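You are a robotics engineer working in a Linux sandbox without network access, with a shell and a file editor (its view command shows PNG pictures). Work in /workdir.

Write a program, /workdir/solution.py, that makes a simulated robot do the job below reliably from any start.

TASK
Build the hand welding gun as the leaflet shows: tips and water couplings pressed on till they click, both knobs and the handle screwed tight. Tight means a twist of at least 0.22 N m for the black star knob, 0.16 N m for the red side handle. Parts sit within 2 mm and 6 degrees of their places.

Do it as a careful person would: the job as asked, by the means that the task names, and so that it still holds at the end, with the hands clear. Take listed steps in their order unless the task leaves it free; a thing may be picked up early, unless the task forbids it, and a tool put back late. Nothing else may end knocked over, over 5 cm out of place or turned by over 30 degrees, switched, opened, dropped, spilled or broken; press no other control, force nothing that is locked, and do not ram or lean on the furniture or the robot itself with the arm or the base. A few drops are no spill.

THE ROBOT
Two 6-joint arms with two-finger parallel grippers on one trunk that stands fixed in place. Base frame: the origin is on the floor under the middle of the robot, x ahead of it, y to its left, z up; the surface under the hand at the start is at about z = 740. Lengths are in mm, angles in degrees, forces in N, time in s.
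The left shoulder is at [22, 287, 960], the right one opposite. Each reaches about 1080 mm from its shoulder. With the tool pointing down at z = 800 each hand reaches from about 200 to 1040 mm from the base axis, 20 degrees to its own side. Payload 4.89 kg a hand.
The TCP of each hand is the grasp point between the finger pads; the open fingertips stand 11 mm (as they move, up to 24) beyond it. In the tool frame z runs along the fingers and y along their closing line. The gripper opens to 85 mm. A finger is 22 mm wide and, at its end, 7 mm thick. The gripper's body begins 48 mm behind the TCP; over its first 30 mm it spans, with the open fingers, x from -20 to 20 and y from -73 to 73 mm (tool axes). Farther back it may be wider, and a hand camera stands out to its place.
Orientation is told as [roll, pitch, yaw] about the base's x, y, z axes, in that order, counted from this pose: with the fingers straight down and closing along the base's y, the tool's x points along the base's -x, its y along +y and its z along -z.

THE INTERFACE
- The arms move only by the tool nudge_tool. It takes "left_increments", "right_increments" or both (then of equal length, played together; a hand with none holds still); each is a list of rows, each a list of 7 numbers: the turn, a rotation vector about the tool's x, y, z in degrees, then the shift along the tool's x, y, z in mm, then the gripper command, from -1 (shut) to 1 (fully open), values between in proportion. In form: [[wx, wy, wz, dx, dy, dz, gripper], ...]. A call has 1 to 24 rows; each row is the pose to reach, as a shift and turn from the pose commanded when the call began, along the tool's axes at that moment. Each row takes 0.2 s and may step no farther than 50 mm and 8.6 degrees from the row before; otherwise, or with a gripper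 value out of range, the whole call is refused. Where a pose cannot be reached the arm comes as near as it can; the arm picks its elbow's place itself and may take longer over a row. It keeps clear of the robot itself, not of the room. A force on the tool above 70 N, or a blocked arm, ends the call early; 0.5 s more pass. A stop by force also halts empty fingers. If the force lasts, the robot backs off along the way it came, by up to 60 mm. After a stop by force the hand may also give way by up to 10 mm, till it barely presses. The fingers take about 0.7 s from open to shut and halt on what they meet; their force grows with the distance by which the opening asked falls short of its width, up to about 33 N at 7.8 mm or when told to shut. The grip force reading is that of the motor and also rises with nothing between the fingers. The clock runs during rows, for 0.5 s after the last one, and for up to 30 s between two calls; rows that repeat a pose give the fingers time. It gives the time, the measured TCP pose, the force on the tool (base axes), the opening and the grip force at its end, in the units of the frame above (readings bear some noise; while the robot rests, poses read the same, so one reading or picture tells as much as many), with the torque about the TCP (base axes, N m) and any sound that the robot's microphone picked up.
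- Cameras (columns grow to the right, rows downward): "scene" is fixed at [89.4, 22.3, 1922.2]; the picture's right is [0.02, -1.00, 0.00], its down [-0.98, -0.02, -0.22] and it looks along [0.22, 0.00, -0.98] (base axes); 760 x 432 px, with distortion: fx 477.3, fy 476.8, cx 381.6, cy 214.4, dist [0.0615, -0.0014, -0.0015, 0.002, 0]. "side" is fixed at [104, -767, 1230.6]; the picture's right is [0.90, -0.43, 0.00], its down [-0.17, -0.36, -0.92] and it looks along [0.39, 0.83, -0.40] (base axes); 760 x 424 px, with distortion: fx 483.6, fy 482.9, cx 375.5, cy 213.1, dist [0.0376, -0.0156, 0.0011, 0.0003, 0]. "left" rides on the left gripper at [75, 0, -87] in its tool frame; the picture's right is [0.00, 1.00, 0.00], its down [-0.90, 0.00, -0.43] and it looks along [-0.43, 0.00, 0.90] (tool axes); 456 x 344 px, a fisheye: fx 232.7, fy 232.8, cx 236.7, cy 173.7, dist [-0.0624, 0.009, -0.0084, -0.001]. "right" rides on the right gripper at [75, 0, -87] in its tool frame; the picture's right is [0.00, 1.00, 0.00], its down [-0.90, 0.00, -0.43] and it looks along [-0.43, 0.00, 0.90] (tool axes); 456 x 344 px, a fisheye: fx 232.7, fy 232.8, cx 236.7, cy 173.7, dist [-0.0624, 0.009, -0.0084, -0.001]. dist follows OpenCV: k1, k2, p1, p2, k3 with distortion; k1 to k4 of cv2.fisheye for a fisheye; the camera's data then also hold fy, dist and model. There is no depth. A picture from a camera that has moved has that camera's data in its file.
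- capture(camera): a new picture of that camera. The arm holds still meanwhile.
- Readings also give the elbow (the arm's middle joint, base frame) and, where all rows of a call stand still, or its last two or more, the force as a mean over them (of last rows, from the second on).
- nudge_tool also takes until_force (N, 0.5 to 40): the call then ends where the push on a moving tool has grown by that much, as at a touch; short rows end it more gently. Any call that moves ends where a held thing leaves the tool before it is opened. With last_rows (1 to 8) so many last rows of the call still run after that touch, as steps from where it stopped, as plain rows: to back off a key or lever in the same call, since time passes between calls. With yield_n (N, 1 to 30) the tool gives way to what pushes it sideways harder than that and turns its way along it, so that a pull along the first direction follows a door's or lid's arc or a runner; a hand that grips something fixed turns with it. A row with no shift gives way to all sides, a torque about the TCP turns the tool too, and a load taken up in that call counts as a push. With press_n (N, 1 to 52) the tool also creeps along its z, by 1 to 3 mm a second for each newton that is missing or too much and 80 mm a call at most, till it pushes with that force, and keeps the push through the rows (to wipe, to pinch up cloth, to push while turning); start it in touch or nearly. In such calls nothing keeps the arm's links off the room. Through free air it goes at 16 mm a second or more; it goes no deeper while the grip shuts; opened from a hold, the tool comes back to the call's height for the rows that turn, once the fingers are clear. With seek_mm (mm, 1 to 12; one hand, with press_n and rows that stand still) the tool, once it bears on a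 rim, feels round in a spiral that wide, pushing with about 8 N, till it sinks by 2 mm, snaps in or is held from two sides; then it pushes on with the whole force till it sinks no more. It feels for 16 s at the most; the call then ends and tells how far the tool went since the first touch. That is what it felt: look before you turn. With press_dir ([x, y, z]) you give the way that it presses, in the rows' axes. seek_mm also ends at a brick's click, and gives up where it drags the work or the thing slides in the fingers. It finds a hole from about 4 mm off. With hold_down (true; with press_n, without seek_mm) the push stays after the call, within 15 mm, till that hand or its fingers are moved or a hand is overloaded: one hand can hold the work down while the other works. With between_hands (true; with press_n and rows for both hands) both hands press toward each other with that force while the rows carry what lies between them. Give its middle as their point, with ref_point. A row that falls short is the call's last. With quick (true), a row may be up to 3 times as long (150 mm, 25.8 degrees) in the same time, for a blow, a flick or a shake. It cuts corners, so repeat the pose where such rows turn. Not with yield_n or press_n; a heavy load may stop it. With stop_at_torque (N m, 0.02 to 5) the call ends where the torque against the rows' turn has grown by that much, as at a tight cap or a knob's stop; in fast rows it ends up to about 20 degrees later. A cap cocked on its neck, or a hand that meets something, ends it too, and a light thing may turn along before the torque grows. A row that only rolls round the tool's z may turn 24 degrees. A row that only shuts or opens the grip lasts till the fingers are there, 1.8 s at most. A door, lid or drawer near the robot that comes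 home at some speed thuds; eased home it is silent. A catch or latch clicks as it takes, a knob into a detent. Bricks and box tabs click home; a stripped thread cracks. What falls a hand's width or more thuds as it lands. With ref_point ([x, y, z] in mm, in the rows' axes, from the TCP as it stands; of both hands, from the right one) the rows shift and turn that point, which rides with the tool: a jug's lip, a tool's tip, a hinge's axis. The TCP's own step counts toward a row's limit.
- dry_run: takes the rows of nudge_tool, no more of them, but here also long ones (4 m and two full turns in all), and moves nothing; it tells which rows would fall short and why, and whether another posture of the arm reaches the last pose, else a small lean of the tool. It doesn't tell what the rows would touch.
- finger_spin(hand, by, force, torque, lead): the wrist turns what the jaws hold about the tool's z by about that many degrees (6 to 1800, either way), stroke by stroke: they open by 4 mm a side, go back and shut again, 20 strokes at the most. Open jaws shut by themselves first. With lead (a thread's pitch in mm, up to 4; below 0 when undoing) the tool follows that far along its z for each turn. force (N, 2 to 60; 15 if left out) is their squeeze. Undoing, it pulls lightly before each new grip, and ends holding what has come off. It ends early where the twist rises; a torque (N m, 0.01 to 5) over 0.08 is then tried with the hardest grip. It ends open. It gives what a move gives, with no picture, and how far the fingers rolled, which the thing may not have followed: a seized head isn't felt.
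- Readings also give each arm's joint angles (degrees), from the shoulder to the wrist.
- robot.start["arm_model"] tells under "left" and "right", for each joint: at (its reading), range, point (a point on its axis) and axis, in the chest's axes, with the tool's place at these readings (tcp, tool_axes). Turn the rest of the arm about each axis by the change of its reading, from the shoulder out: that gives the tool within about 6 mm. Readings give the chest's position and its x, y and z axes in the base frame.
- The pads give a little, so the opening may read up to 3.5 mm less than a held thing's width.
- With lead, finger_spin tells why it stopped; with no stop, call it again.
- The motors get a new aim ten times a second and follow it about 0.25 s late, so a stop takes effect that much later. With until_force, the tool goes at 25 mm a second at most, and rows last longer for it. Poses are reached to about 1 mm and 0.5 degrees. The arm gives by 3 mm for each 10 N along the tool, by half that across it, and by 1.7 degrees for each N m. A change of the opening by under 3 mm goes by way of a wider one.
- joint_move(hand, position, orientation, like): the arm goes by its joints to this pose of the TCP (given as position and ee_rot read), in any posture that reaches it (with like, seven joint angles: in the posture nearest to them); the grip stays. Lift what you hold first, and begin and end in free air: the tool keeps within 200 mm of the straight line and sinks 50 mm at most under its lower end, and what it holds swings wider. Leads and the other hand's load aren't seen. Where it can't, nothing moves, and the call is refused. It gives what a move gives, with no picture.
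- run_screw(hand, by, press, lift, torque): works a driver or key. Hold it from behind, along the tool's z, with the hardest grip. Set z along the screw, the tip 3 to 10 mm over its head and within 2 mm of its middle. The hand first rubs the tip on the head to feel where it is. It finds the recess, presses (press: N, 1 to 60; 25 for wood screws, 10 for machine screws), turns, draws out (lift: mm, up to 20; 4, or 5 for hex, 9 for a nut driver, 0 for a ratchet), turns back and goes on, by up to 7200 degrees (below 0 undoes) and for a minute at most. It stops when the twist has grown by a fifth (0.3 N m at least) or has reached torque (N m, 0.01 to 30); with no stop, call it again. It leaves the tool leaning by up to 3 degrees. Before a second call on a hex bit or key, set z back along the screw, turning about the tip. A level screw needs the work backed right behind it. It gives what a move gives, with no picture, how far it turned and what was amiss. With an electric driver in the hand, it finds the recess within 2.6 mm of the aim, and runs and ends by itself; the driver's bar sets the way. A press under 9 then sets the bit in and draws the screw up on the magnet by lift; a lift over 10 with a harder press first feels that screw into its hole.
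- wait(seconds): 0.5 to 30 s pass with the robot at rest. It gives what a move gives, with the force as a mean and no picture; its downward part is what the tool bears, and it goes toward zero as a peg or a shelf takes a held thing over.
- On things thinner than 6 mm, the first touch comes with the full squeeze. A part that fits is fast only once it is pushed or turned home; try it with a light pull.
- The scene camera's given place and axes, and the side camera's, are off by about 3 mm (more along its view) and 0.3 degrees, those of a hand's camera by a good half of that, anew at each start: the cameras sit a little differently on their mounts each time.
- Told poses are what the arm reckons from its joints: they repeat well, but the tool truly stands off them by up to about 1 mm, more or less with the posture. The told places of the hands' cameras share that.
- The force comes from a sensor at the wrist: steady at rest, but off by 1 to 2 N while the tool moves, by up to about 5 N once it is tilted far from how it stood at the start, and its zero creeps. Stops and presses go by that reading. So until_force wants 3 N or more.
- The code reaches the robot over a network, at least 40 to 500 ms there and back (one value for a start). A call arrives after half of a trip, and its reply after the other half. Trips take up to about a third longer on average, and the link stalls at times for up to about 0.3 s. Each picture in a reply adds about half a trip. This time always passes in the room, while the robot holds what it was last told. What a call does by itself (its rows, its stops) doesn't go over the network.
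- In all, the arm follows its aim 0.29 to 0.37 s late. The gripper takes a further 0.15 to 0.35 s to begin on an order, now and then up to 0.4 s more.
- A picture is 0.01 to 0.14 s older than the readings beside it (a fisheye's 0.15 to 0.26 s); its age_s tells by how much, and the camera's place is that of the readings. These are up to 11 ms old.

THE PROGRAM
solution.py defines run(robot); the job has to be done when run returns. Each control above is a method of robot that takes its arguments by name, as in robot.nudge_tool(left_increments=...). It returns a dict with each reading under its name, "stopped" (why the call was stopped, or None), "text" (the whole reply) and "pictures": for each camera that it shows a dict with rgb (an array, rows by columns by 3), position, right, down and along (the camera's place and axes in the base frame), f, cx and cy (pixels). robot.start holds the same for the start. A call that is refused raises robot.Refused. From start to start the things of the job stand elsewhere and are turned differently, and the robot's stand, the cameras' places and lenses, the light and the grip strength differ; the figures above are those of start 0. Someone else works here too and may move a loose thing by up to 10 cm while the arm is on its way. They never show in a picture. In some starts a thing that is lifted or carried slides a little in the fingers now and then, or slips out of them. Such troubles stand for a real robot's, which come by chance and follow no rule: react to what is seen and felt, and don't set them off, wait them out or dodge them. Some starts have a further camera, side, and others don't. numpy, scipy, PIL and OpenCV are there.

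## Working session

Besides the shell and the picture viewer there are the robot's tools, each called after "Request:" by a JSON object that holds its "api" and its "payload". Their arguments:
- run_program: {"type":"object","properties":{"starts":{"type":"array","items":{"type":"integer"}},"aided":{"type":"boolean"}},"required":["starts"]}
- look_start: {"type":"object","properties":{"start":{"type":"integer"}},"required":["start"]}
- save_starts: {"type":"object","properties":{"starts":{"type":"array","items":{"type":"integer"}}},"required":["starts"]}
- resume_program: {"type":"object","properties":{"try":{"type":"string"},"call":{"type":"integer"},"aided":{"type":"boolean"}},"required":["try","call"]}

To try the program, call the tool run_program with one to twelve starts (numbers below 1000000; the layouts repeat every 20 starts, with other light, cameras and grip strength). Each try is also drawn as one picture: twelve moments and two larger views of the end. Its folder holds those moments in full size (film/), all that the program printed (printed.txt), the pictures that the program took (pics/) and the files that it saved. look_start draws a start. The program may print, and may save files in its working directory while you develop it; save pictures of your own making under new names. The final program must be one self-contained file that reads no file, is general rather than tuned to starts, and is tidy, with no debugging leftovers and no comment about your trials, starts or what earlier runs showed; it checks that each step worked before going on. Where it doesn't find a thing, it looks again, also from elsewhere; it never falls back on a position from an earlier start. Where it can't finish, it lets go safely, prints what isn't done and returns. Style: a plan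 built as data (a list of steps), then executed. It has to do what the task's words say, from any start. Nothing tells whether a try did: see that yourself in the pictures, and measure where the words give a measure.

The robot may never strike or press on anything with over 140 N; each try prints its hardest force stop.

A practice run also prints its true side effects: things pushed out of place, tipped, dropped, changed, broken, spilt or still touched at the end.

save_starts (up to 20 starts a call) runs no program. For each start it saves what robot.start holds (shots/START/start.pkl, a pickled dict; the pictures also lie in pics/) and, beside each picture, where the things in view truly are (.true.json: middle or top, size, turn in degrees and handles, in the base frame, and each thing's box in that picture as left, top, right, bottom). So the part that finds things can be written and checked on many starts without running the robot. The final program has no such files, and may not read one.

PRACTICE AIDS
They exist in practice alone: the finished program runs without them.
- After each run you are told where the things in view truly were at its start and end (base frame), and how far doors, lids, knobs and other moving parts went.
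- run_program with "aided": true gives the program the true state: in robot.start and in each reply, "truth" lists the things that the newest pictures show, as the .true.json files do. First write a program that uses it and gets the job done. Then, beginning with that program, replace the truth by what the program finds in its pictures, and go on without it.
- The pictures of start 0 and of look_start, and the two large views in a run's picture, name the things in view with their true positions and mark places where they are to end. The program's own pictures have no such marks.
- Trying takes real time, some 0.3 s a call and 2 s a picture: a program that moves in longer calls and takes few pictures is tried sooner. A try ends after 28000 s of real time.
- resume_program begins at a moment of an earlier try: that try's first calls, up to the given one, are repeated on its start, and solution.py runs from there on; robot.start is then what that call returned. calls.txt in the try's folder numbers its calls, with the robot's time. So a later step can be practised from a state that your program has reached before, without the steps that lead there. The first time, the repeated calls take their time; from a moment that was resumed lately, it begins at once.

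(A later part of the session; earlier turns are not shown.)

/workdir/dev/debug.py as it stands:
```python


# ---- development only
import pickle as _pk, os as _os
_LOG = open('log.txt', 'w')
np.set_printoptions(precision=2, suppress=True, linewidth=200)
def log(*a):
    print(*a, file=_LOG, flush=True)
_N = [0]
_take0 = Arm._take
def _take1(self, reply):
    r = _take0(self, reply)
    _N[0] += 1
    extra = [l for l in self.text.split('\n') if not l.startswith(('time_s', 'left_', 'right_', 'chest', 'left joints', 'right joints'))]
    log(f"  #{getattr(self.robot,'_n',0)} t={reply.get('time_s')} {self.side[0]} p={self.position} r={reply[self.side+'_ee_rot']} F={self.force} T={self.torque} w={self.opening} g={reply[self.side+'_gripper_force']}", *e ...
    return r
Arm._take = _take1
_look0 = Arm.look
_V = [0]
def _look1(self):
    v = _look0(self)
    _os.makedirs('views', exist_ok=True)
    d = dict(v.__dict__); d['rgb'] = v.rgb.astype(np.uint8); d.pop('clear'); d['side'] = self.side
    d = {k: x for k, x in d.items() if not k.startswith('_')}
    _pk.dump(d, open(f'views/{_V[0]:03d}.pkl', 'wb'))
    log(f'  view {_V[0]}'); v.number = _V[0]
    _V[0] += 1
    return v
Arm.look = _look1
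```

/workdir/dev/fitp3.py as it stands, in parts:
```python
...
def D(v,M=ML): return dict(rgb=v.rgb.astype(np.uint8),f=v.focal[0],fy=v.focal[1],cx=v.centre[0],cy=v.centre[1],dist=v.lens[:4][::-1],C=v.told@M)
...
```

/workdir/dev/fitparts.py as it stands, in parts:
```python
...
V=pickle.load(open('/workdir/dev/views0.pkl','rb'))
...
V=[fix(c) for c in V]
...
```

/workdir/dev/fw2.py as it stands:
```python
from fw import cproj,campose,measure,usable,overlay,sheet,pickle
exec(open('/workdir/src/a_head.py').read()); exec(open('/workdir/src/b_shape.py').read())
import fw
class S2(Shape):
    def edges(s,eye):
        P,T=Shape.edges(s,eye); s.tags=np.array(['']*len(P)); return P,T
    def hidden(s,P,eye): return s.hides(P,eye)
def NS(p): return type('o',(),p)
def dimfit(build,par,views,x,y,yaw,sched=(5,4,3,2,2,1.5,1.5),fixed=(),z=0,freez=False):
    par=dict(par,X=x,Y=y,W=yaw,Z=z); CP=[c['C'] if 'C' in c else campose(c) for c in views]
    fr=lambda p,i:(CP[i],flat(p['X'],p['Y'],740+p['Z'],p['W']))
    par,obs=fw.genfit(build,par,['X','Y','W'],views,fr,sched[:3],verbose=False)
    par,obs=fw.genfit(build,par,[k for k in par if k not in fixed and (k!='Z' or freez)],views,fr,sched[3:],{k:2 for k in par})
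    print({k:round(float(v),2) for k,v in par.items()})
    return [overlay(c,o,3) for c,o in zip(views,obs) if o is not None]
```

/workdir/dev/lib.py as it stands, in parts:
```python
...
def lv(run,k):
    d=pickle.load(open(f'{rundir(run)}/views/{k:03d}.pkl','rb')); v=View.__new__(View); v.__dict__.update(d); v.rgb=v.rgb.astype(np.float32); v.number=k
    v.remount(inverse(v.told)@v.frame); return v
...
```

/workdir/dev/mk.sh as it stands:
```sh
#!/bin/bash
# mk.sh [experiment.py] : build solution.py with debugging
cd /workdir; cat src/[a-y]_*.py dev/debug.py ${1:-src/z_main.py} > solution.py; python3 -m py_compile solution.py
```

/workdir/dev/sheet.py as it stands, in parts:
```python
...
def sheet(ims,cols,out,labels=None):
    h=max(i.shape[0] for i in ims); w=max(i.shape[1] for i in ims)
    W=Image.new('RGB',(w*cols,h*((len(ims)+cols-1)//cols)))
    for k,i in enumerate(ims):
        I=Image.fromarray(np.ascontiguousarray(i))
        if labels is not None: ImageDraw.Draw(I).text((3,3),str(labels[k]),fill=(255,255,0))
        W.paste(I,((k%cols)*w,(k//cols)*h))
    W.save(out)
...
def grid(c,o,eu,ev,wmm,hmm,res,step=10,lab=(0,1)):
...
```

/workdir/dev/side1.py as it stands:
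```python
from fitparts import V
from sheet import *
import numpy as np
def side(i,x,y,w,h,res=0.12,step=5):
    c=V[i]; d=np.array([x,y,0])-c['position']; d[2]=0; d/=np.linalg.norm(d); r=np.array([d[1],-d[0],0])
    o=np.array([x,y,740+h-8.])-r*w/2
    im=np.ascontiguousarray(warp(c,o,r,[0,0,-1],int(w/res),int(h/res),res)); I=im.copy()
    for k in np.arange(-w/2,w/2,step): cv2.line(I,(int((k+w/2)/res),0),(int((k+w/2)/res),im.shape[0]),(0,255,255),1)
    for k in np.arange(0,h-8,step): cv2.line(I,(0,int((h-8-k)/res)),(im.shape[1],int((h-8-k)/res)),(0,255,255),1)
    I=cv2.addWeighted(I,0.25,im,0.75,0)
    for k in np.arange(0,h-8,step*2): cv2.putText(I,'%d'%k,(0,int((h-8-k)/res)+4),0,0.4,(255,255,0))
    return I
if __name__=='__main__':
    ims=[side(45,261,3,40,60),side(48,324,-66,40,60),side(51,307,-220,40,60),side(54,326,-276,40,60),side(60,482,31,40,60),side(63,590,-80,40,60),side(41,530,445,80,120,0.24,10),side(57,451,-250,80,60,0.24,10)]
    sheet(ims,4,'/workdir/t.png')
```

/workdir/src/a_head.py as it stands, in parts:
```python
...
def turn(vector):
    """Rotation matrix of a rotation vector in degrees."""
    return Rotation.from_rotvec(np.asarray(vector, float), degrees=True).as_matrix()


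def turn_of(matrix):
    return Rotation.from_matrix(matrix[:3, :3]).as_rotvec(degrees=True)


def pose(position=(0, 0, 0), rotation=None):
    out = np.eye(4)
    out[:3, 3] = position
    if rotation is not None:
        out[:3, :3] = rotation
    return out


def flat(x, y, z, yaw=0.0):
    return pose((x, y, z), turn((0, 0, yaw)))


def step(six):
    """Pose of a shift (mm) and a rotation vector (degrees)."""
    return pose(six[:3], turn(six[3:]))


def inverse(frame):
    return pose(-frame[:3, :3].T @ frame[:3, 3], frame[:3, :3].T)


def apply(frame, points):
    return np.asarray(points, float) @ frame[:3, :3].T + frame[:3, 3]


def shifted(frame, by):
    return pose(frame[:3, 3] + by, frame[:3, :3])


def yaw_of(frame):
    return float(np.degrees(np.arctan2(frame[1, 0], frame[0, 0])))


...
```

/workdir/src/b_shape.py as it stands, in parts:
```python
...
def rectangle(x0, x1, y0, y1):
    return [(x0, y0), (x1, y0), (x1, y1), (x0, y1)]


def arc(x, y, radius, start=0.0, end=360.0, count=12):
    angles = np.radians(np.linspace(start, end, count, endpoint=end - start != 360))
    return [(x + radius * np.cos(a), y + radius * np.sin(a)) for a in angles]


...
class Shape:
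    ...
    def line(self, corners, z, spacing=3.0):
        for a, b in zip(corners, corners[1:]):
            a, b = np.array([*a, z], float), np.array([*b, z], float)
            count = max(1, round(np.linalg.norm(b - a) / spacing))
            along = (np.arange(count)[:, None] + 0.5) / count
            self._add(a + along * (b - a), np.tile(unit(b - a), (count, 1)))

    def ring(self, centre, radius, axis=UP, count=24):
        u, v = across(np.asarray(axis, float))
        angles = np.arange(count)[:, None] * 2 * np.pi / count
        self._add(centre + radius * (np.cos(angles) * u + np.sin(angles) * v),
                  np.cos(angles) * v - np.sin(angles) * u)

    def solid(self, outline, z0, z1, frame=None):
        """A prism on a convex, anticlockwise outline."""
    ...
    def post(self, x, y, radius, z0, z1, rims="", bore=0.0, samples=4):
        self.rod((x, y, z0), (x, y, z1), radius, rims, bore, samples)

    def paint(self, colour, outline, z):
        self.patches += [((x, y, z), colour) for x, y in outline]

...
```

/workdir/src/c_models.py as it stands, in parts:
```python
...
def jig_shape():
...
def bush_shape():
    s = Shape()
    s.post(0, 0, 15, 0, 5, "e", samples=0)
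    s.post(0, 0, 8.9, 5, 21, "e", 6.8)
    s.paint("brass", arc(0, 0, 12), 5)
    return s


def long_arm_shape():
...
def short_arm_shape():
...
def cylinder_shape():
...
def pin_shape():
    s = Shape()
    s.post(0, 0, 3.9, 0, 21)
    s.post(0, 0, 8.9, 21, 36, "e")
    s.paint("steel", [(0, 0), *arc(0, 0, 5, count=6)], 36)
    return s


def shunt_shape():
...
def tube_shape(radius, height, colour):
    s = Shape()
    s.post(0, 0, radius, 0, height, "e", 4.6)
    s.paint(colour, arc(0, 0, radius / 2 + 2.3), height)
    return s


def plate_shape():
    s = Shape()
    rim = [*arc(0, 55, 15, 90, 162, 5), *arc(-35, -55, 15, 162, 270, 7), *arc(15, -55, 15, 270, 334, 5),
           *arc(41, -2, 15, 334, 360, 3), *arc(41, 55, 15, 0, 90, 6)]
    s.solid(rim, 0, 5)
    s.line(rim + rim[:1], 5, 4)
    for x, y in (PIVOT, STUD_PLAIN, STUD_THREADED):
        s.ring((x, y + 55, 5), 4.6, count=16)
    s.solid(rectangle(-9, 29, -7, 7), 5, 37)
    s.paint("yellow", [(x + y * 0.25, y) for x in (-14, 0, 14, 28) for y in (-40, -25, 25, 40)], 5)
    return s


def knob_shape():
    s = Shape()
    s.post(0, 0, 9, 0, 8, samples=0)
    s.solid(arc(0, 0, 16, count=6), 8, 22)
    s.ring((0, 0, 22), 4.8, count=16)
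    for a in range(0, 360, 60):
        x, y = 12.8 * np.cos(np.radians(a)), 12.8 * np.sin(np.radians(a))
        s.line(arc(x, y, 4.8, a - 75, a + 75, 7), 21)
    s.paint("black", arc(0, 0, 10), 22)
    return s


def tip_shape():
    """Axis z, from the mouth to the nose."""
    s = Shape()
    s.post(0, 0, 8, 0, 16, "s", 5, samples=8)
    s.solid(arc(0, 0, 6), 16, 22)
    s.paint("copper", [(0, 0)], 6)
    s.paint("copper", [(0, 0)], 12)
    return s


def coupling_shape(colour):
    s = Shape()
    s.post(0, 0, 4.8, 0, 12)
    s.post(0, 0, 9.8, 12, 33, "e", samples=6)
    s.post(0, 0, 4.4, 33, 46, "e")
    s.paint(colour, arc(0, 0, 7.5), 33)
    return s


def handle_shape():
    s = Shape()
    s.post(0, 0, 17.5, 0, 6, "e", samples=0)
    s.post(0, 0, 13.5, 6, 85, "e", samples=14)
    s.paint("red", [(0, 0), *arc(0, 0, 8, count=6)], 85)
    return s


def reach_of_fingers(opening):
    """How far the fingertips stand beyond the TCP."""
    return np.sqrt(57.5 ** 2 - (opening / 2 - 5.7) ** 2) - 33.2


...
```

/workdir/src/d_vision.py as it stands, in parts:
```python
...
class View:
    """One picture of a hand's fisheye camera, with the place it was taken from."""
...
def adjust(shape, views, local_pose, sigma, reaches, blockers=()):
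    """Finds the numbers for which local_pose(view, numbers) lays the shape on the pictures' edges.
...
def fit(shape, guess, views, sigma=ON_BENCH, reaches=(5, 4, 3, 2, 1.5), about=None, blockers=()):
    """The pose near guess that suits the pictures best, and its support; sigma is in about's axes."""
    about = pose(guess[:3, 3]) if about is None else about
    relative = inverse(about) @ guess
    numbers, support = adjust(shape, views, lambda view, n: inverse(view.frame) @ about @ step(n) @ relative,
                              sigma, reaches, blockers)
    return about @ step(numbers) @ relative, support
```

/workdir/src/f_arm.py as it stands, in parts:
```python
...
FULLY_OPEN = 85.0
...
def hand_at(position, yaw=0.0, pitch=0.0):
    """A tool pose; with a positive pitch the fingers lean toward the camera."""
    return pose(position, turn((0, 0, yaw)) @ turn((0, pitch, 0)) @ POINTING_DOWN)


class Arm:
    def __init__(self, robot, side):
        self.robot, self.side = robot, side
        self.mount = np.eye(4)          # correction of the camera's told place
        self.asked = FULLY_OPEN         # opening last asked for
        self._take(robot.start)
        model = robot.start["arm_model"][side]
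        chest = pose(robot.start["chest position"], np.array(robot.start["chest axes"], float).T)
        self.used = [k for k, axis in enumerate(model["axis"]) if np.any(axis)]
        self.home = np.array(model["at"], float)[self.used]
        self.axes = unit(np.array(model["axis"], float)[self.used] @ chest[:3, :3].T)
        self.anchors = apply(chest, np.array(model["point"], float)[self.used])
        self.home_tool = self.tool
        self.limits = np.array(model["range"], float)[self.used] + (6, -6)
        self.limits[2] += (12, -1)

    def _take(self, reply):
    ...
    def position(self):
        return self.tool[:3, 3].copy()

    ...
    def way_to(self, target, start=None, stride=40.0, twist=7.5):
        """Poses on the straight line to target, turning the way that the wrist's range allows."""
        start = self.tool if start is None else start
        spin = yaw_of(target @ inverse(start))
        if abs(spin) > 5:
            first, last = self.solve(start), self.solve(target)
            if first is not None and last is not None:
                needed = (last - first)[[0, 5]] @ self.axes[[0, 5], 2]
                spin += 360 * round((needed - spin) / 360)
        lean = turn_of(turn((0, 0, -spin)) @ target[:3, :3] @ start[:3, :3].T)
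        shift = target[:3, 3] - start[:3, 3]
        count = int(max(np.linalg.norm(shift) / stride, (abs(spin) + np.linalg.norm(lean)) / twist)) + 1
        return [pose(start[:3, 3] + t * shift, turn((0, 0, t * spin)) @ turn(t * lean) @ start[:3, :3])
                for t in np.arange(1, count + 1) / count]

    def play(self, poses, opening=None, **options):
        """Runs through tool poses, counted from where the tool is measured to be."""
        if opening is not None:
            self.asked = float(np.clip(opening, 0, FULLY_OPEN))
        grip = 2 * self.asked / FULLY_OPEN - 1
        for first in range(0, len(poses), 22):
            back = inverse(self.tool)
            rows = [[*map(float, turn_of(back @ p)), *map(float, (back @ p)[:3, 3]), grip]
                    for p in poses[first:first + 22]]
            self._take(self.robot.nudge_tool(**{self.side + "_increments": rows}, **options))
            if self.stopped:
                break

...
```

View /workdir/t.png

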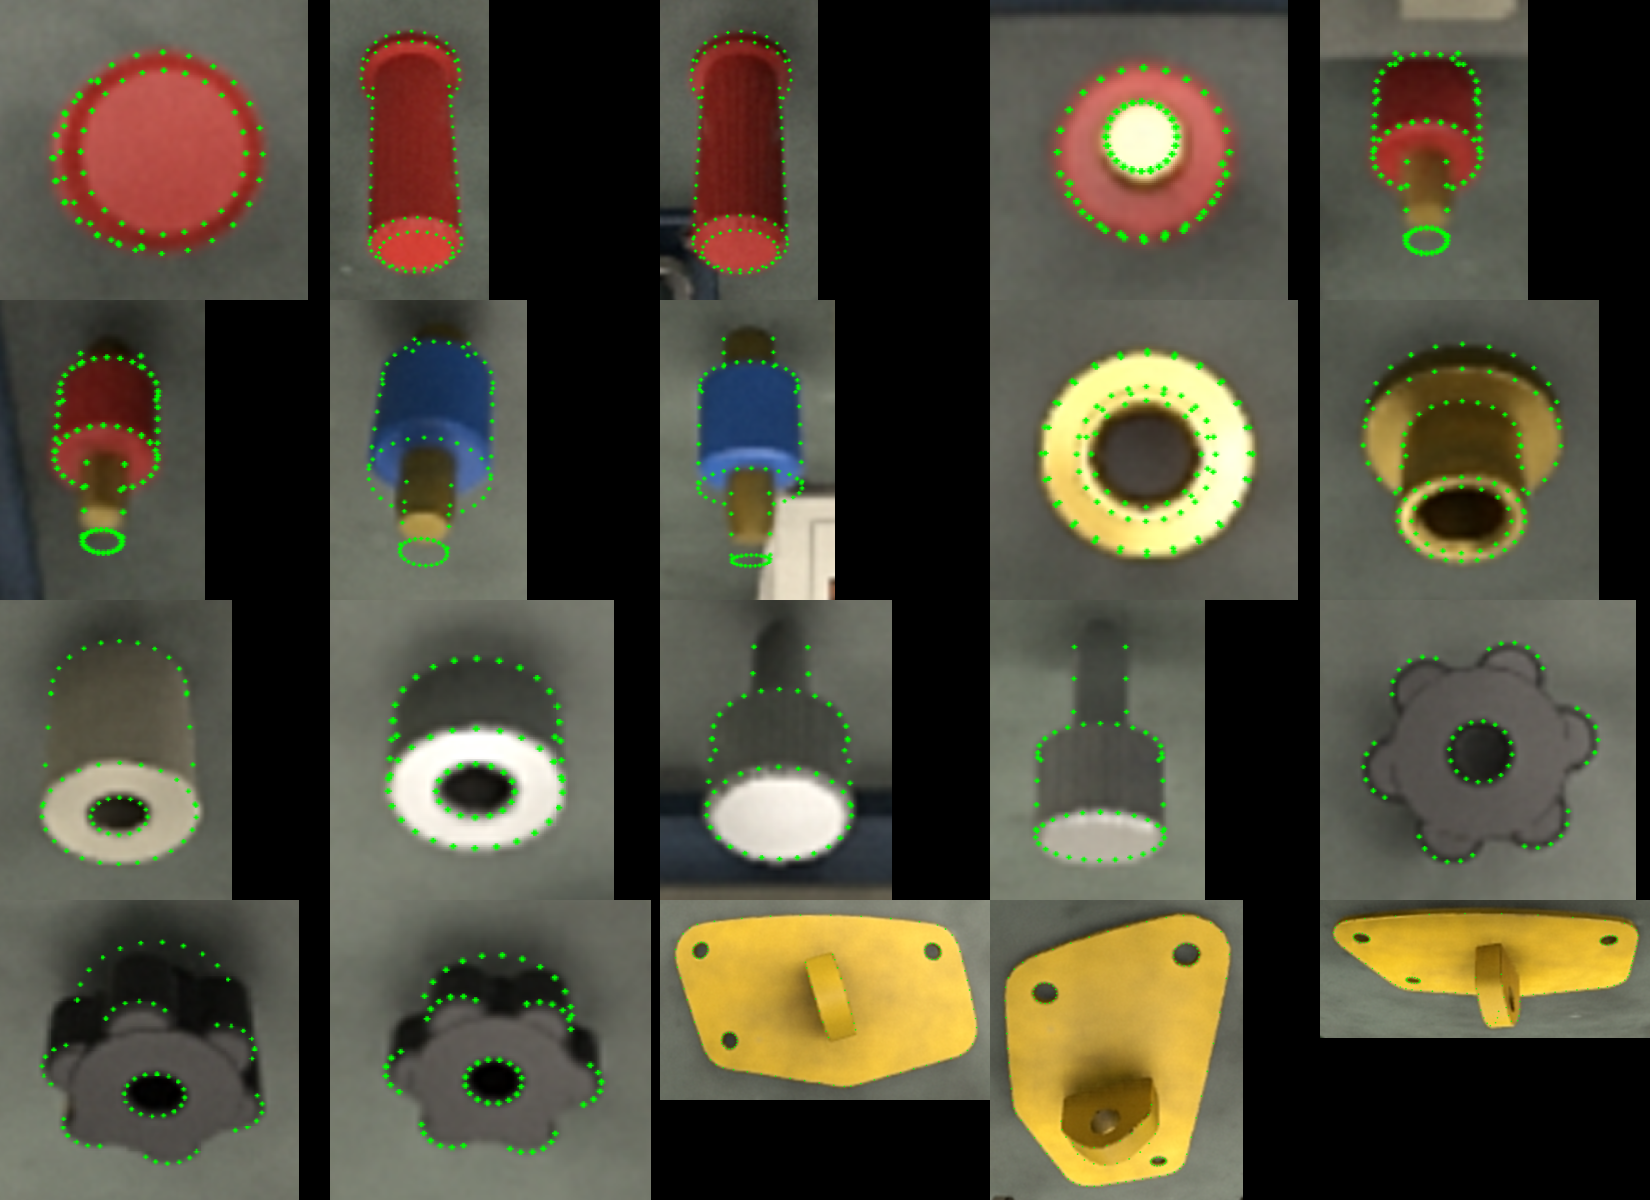

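```bash
cd /workdir/dev && cat > fitp4.py <<'EOF'
from fitp3 import *
import side1
C=[D(lv(5,k)) for k in (0,1,5,6,7)]
ims+=dimfit(coup,dict(a=4.8,z0=11,r=9.2,z1=28,b=4,z2=40),C,549,229,0)[3:5]
ims+=dimfit(coup,dict(a=4.8,z0=11,r=9.2,z1=28,b=4,z2=40),V[61:64],602,-76,0)[1:3]
ims=[cv2.resize(i,None,fx=min(330/i.shape[1],300/i.shape[0]),fy=min(330/i.shape[1],300/i.shape[0]),interpolation=cv2.INTER_AREA) for i in ims]
from sheet import grid,pin as pinv
ims2=[grid(V[36],(255,160,756),(0,-1,0),(1,0,0),100,60,0.15,5,(1,0)),grid(V[37],(255,160,748),(0,-1,0),(1,0,0),100,60,0.15,5,(1,0)),pinv(V[38],(285,109,752),666,400,0.15),pinv(V[40],(285,109,752),666,400,0.15),np.hstack([cv2.resize(i,(166,300)) for i in ims]),pinv(V[64],(475,-50,752),666,400,0.35)]
sheet(ims2,2,'/workdir/t.png')
EOF
python3 fitp4.py
```

```text
rms 0.263 {'': (392, 0.22)}
{'a': 4.96, 'z0': 10.93, 'r': 9.28, 'z1': 27.64, 'b': 3.51, 'z2': 40.88, 'X': 548.7, 'Y': 229.16, 'W': -0.06, 'Z': 0.0}
rms 0.277 {'': (227, 0.25)}
{'a': 4.84, 'z0': 11.38, 'r': 9.46, 'z1': 28.42, 'b': 3.52, 'z2': 41.47, 'X': 602.6, 'Y': -75.9, 'W': -0.0, 'Z': 0.0}
```

View /workdir/t.png

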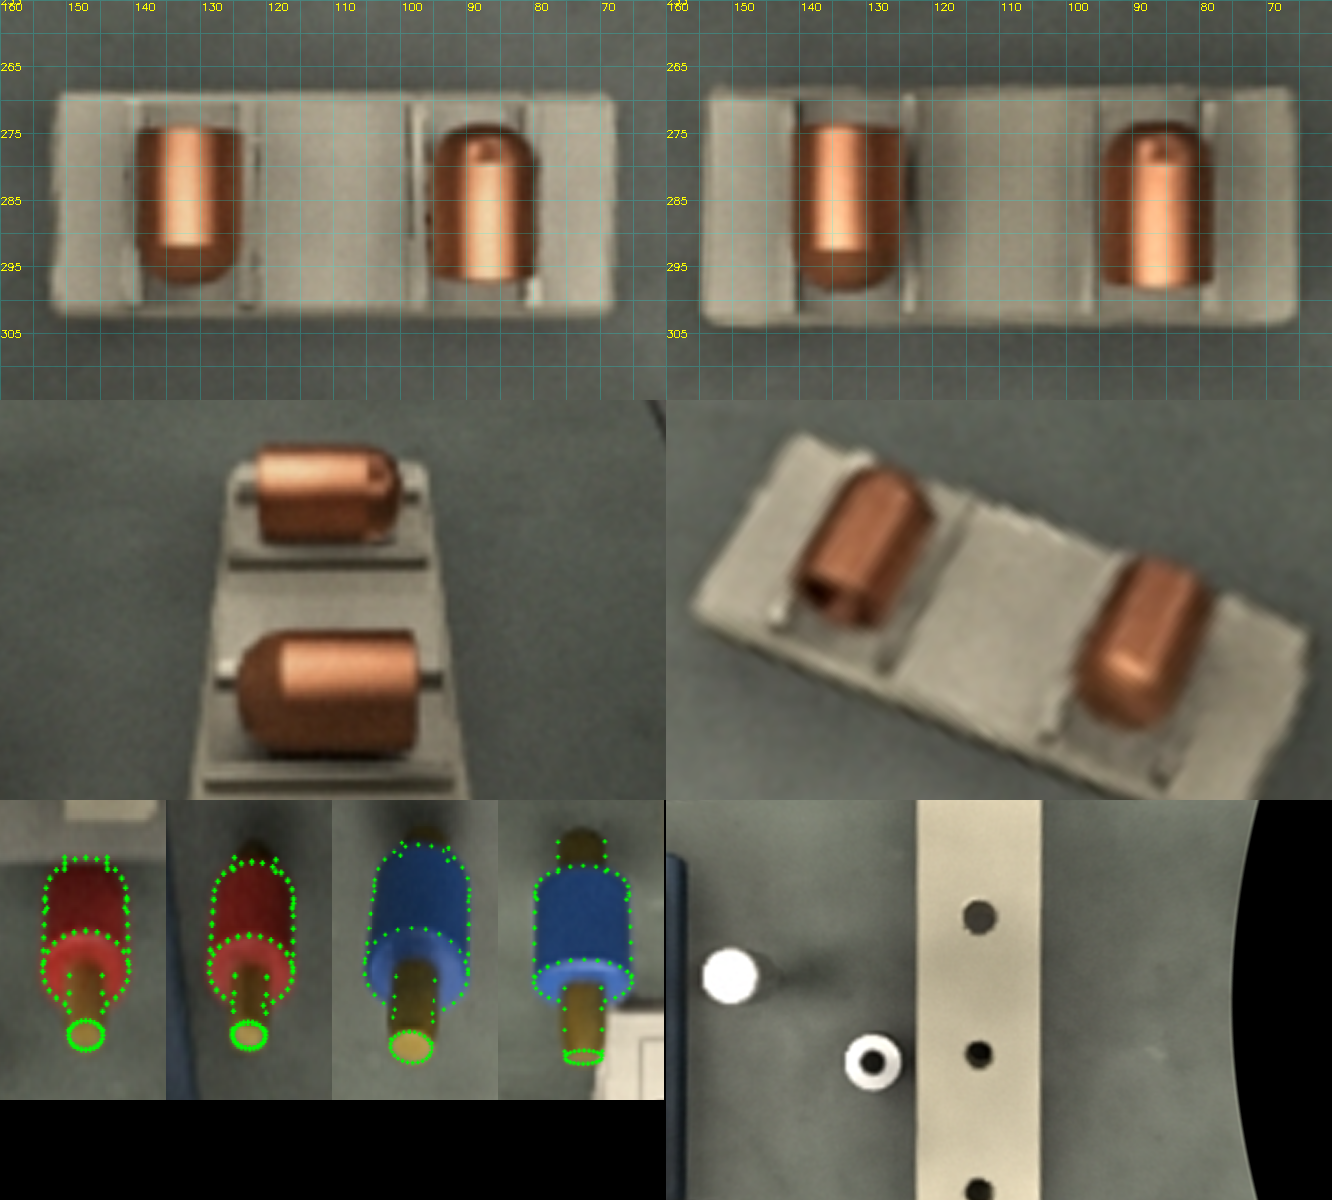

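```bash
cd /workdir && python3 - <<'EOF'
import re
p='src/c_models.py'; s=open(p).read()
def rep(a,b):
    global s
    assert a in s,a
    s=s.replace(a,b)
rep('''    s.post(0, 0, 15, 0, 5, "e", samples=0)
    s.post(0, 0, 8.9, 5, 21, "e", 6.8)''','''    s.post(0, 0, 14.9, 0, 5.3, "se", samples=0)
    s.post(0, 0, 8.85, 5.3, 21, "se", 7)''')
rep('''    s.post(0, 0, 3.9, 0, 21)
    s.post(0, 0, 8.9, 21, 36, "e")''','''    s.post(0, 0, 3.85, 3, 22.5)
    s.solid(arc(0, 0, 2.5), 0, 3)
    s.post(0, 0, 8.8, 22.5, 36, "se")''')
rep('''s.post(0, 0, radius, 0, height, "e", 4.6)''','''s.post(0, 0, radius, 0, height, "se", 4.3)''')
rep('''    s.solid(rim, 0, 5)
    s.line(rim + rim[:1], 5, 4)''','''    s.solid(rim, 0, 4.5)
    s.line(rim + rim[:1], 4.3, 4)''')
rep('''s.ring((x, y + 55, 5), 4.6, count=16)
    s.solid(rectangle(-9, 29, -7, 7), 5, 37)''','''s.ring((x, y + 55, 4.3), 4.4, count=16)
    s.solid([(-10, 4), (28, 4), *arc(9, 17.5, 19, 0, 180, 7)], -6, 6, step((0, 0, 0, 90, 0, 0)))''')
rep('''    s.post(0, 0, 9, 0, 8, samples=0)
    s.solid(arc(0, 0, 16, count=6), 8, 22)
    s.ring((0, 0, 22), 4.8, count=16)''','''    s.post(0, 0, 9, 0, 6, samples=0)
    s.solid(arc(0, 0, 17, count=6), 6, 20.5)
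    s.solid(arc(0, 0, 13), 20.5, 22)
    s.ring((0, 0, 22), 4.7, count=16)''')
rep('''12.8 * np.cos(np.radians(a)), 12.8 * np.sin(np.radians(a))
        s.line(arc(x, y, 4.8, a - 75, a + 75, 7), 21)''','''12.7 * np.cos(np.radians(a)), 12.7 * np.sin(np.radians(a))
        s.line(arc(x, y, 5.1, a - 70, a + 70, 7), 20.5)''')
rep('''    s.post(0, 0, 8, 0, 16, "s", 5, samples=8)
    s.solid(arc(0, 0, 6), 16, 22)''','''    s.post(0, 0, 7.9, 0, 17.5, "s", samples=8)
    s.solid(arc(0, 0, 5), 17.5, 22.5)
    s.ring((0, 0, 22.6), 3.5, count=12)''')
rep('''    s.post(0, 0, 4.8, 0, 12)
    s.post(0, 0, 9.8, 12, 33, "e", samples=6)
    s.post(0, 0, 4.4, 33, 46, "e")
    s.paint(colour, arc(0, 0, 7.5), 33)''','''    s.post(0, 0, 4.85, 0, 11)
    s.post(0, 0, 9.35, 11, 28, "se", samples=6)
    s.post(0, 0, 4, 28, 41)
    s.ring((0, 0, 41), 3.5, count=16)
    s.paint(colour, arc(0, 0, 7), 28)''')
rep('''    s.post(0, 0, 17.5, 0, 6, "e", samples=0)
    s.post(0, 0, 13.5, 6, 85, "e", samples=14)''','''    s.post(0, 0, 18.8, 0, 6, "se", samples=0)
    s.post(0, 0, 14.3, 6, 82.2, "e", samples=14)
    s.post(0, 0, 11.4, 82.2, 85.3, "e", samples=0)''')
open(p,'w').write(s)

p='src/f_arm.py'; s=open(p).read()
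rep('''        self._take(robot.start)
''','''        self._take(robot.start)
        self.aim, self.arrivals = self.tool, 6      # the commanded pose; readings it rests on
''')
rep("start = self.tool if start is None else start","start = self.aim if start is None else start")
i=s.index("    def play(")
s=s[:i]+'''    def _arrived(self, goal):
        """Keeps track of the commanded pose, which is lost whenever a move ends somewhere else."""
        miss = None if goal is None else np.r_[self.position - goal[:3, 3], turn_of(self.tool @ inverse(goal))]
        if miss is None or np.abs(miss).max() > 1.5:
            self.aim, self.arrivals = self.tool, 0
        else:
            self.arrivals = min(self.arrivals + 1, 6)
            miss /= self.arrivals
            self.aim = pose(goal[:3, 3] + miss[:3], turn(miss[3:]) @ goal[:3, :3])

    def play(self, poses, opening=None, **options):
        """Runs through a list of tool poses."""
        if opening is not None:
            self.asked = float(np.clip(opening, 0, FULLY_OPEN))
        grip = 2 * self.asked / FULLY_OPEN - 1
        for first in range(0, len(poses), 24):
            stretch = [inverse(self.aim) @ p for p in poses[first:first + 24]]
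            rows = [[*map(float, turn_of(p)), *map(float, p[:3, 3]), grip] for p in stretch]
            self._take(self.robot.nudge_tool(**{self.side + "_increments": rows}, **options))
            if self.stopped or "press_n" in options:
                self._arrived(None)
            elif np.abs(np.array(rows)[:, :6]).max() > 0.01:
                self._arrived(self.aim @ stretch[-1])
            if self.stopped:
                break

    def move(self, target, opening=None, stride=40.0, **options):
        self.play(self.way_to(target, stride=stride) + [target], opening, **options)

    def grip(self, opening):
        self.play([self.aim], opening)

    def spin(self, **options):
        self._take(self.robot.finger_spin(hand=self.side, **options))
        self._arrived(None)
        self.asked = self.opening

    def look(self):
        picture = self.robot.capture(camera=self.side)["pictures"][self.side]
        return View(picture, self.tool, self.opening, self.mount)
'''
open(p,'w').write(s)
EOF
cat > dev/e3.py <<'EOF'
JIG=jig_shape()
SH=dict(bush=bush_shape(),long=long_arm_shape(),short=short_arm_shape(),cyl=cylinder_shape(),pin=pin_shape(),shunt=shunt_shape(),collar=tube_shape(9.9,11.8,'steel'),spacer=tube_shape(10.9,26,'cream'),plate=plate_shape(),knob=knob_shape(),tip=tip_shape(),red=coupling_shape('red'),blue=coupling_shape('blue'),handle=handle_shape())
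ROUND={'bush','pin','collar','spacer','red','blue','handle'}
class J: pass
def travel(arm,T,z=915,opening=None):
    a=shifted(arm.aim,(0,0,max(0,z-arm.aim[2,3]))); b=shifted(T,(0,0,max(0,z-T[2,3])))
    arm.play(arm.way_to(a)+arm.way_to(b,a)+arm.way_to(T,b,25)+[T],opening)
def calib(arm):
    views=[]
    for yaw,pitch,dx,dy in ((0,0,-55,-58),(80,10,-20,-58),(120,-10,-100,-58),(-40,20,-55,-30),(-80,0,-120,-58),(-120,10,0,-58)):
        cam=turn((0,0,yaw))@[15+pitch*3,0,0]
        arm.move(hand_at(apply(J.G,(dx,dy,150))+cam,yaw,pitch)); views.append(arm.look())
    n,s=adjust(JIG,views,lambda v,n: inverse(v.told@step(n[:6]))@J.G@step(n[6:]),(2,2,2,.2,.2,.2,5,5,1,0,0,3),(6,5,4,3,2,1.5,1.5))
    log('calib',n,s); arm.mount=step(n[:6]); arm.G=J.G@step(n[6:])
def use(side):
    arm=J.arms[side]
    if J.busy is not arm:
        if J.busy: travel(J.busy,hand_at((400,650 if J.busy.side=='left' else -650,1050)))
        J.busy=arm
    return arm
def pick(side,name,P,gx,tipz,gyaw,width,pre=16):
    """gyaw: tool yaw in the part's frame"""
    arm=use(side); sh=SH[name]; log('== pick',name)
    grip=hand_at((gx[0],gx[1],tipz+reach_of_fingers(width)),gyaw); op=min(85,width+pre)
    travel(arm,shifted(P@grip,(0,0,50+reach_of_fingers(op)-reach_of_fingers(width))),opening=op)
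    v=arm.look(); P,s=fit(sh,P,[v],(8,8,0,0,0,0 if name in ROUND else 10),(8,6,4,3,2,1.5)); log('fit',P[:3,3],yaw_of(P),s)
    arm.move(shifted(P@grip,(0,0,40)),stride=20); arm.move(P@grip,stride=5,until_force=4)
    arm.grip(0); v=arm.look()
    held=inverse(arm.tool)@P
    Q,s=fit(sh,P,[v],(2,2,0,0,0,0 if name in ROUND else 3),(4,3,2,1.5)); held=inverse(arm.tool)@Q; log('held',held[:3,3],turn_of(held@grip),s,'nominal',inverse(grip)[:3,3])
    return arm,held
def put(arm,name,held,seat,entry,width,force=5):
    sh=SH[name]; log('== put',name); S=arm.G@seat
    travel(arm,shifted(S@inverse(held),(0,0,entry-seat[2,3]+8)),z=930)
    v=arm.look()
    Q,s=fit(sh,arm.tool@held,[v],(2,1,2,0,3,0),(4,3,2,1.5),about=arm.tool); h2=inverse(arm.tool)@Q; log('held now',h2[:3,3]-held[:3,3],turn_of(h2@inverse(held)),s)
    G,s=fit(JIG,arm.G,[v],(2,2,0,0,0,0.3),(3,2,1.5),about=pose(S[:3,3]),blockers=[(sh,Q)]+J.placed); log('jig',(G@seat)[:3,3]-S[:3,3],yaw_of(G),s)
    T=S@inverse(held)
    arm.move(shifted(T,(0,0,-2)),stride=4,until_force=force)
    log('seat miss',arm.position-T[:3,3])
    if arm.position[2]-T[2,3]>1.5:
        arm.look()
        arm.play([arm.aim]*4,press_n=8,seek_mm=4); log('after seek',arm.position-T[:3,3])
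        if arm.position[2]-T[2,3]>1.5:
            arm.move(shifted(arm.aim,(0,0,T[2,3]-2-arm.aim[2,3])),stride=4,until_force=force); log('seat miss',arm.position-T[:3,3])
    arm.grip(width+8); arm.move(shifted(arm.aim,(0,0,60)),stride=15); v=arm.look()
    Q,s=fit(sh,S,[v],(2,2,0,0,0,0 if name in ROUND else 3),(4,3,2,1.5),blockers=J.placed+[(JIG,arm.G)]); log('placed',Q[:3,3]-S[:3,3],yaw_of(Q),s)
    J.placed.append((sh,Q))
def F(x,y,yaw=0): return flat(x,y,740,yaw)
def setup(robot):
    J.G=flat(495.5,170.1,740,-90); J.arms={s:Arm(robot,s) for s in ('left','right')}; J.busy=None; J.placed=[]
def run(robot):
    setup(robot); J.busy=J.arms['left']
    for s in ('right','left'):
        arm=use(s); travel(arm,hand_at((480,210,950))); calib(arm)
    def do(side,name,P,gx,tipz,gyaw,width,seat,entry):
        arm,held=pick(side,name,P,gx,tipz,gyaw,width); put(arm,name,held,seat,entry,width)
    do('left','bush',F(261,3),(0,0),8,90,17.7,flat(0,0,36,90),103)
    do('left','long',F(288.8,579.6,-75),(34,0),3,0,17.4,flat(0,0,41),103)
    do('left','short',F(431,538.5,-99),(25,0),3,0,17.4,flat(15,-110,41),104)
    do('left','cyl',F(461.7,681.1,11),(-6,0),8,0,30.4,flat(-83,-65,45,90),60)
    do('left','pin',F(599,198),(0,0),25,0,17.6,flat(-83,0,44.5,90),68)
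    do('left','pin',F(482,31),(0,0),25,0,17.6,flat(-83,-130,44.5,90),68)
    do('left','shunt',F(635,556.3,-136),(4,0),3,180,76.6,flat(41,-28.5,57),82)
EOF
dev/mk.sh dev/e3.py
```

```text
(no output)
```

Request:
{"api": "run_program", "payload": {"starts": [0], "aided": true}}

```text
start 0: the program ran to its end; ended at 252 s after 124 calls; force stops 0; side effects: none; picture: runs/006_start0/film.png
truly, at the start (base frame, mm): flanged bush middle [261.0, 3.0, 750.0], turned -161.0 degrees; short copper arm middle [435.0, 513.0, 748.0], turned -99.0 degrees; long copper arm middle [288.0, 561.0, 760.0], turned -75.0 degrees; air cylinder middle [461.0, 681.0, 759.0], turned -79.0 degrees; clevis pin middle [482.0, 31.0, 758.0], turned -167.0 degrees; clevis pin middle [599.0, 198.0, 758.0], turned -19.0 degrees; copper shunt middle [621.0, 543.0, 747.0], turned -136.0 degrees; steel collar middle [326.0, -276.0, 746.0], turned 78.0 degrees; steel collar middle [453.0, -7.0, 746.0], turned -77.0 degrees; nylon spacer middle [275.0, 330.0, 753.0], turned 104.0 degrees; nylon spacer middle [382.0, -113.0, 753.0], turned -148.0 degrees; nylon spacer middle [324.0, -66.0, 753.0], turned 175.0 degrees; yellow side plate middle [451.0, -250.0, 758.0], turned 17.0 degrees; copper gun tip middle [285.0, 131.0, 756.0], turned -90.0 degrees; copper gun tip middle [285.0, 87.0, 756.0], turned -90.0 degrees; black star knob middle [307.0, -220.0, 751.0], turned -140.0 degrees
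truly, at the end (base frame, mm): flanged bush middle [495.0, 170.0, 786.0], turned -162.0 degrees; short copper arm middle [393.0, 130.0, 790.0], turned -90.0 degrees; long copper arm middle [488.0, 149.0, 808.0], turned -78.0 degrees; air cylinder middle [426.0, 251.0, 817.0], turned -92.0 degrees; clevis pin middle [482.0, 31.0, 758.0], turned -167.0 degrees; clevis pin middle [490.0, 250.0, 825.0], turned -20.0 degrees; copper shunt middle [465.0, 109.0, 817.0], turned -92.0 degrees; steel collar middle [326.0, -276.0, 746.0], turned 78.0 degrees; steel collar middle [453.0, -7.0, 746.0], turned -77.0 degrees; nylon spacer middle [275.0, 330.0, 753.0], turned 104.0 degrees; nylon spacer middle [382.0, -113.0, 753.0], turned -148.0 degrees; nylon spacer middle [324.0, -66.0, 753.0], turned 175.0 degrees; yellow side plate middle [451.0, -250.0, 758.0], turned 17.0 degrees; copper gun tip middle [285.0, 131.0, 756.0], turned -90.0 degrees; copper gun tip middle [285.0, 87.0, 756.0], turned -90.0 degrees; black star knob middle [307.0, -220.0, 751.0], turned -140.0 degrees
```

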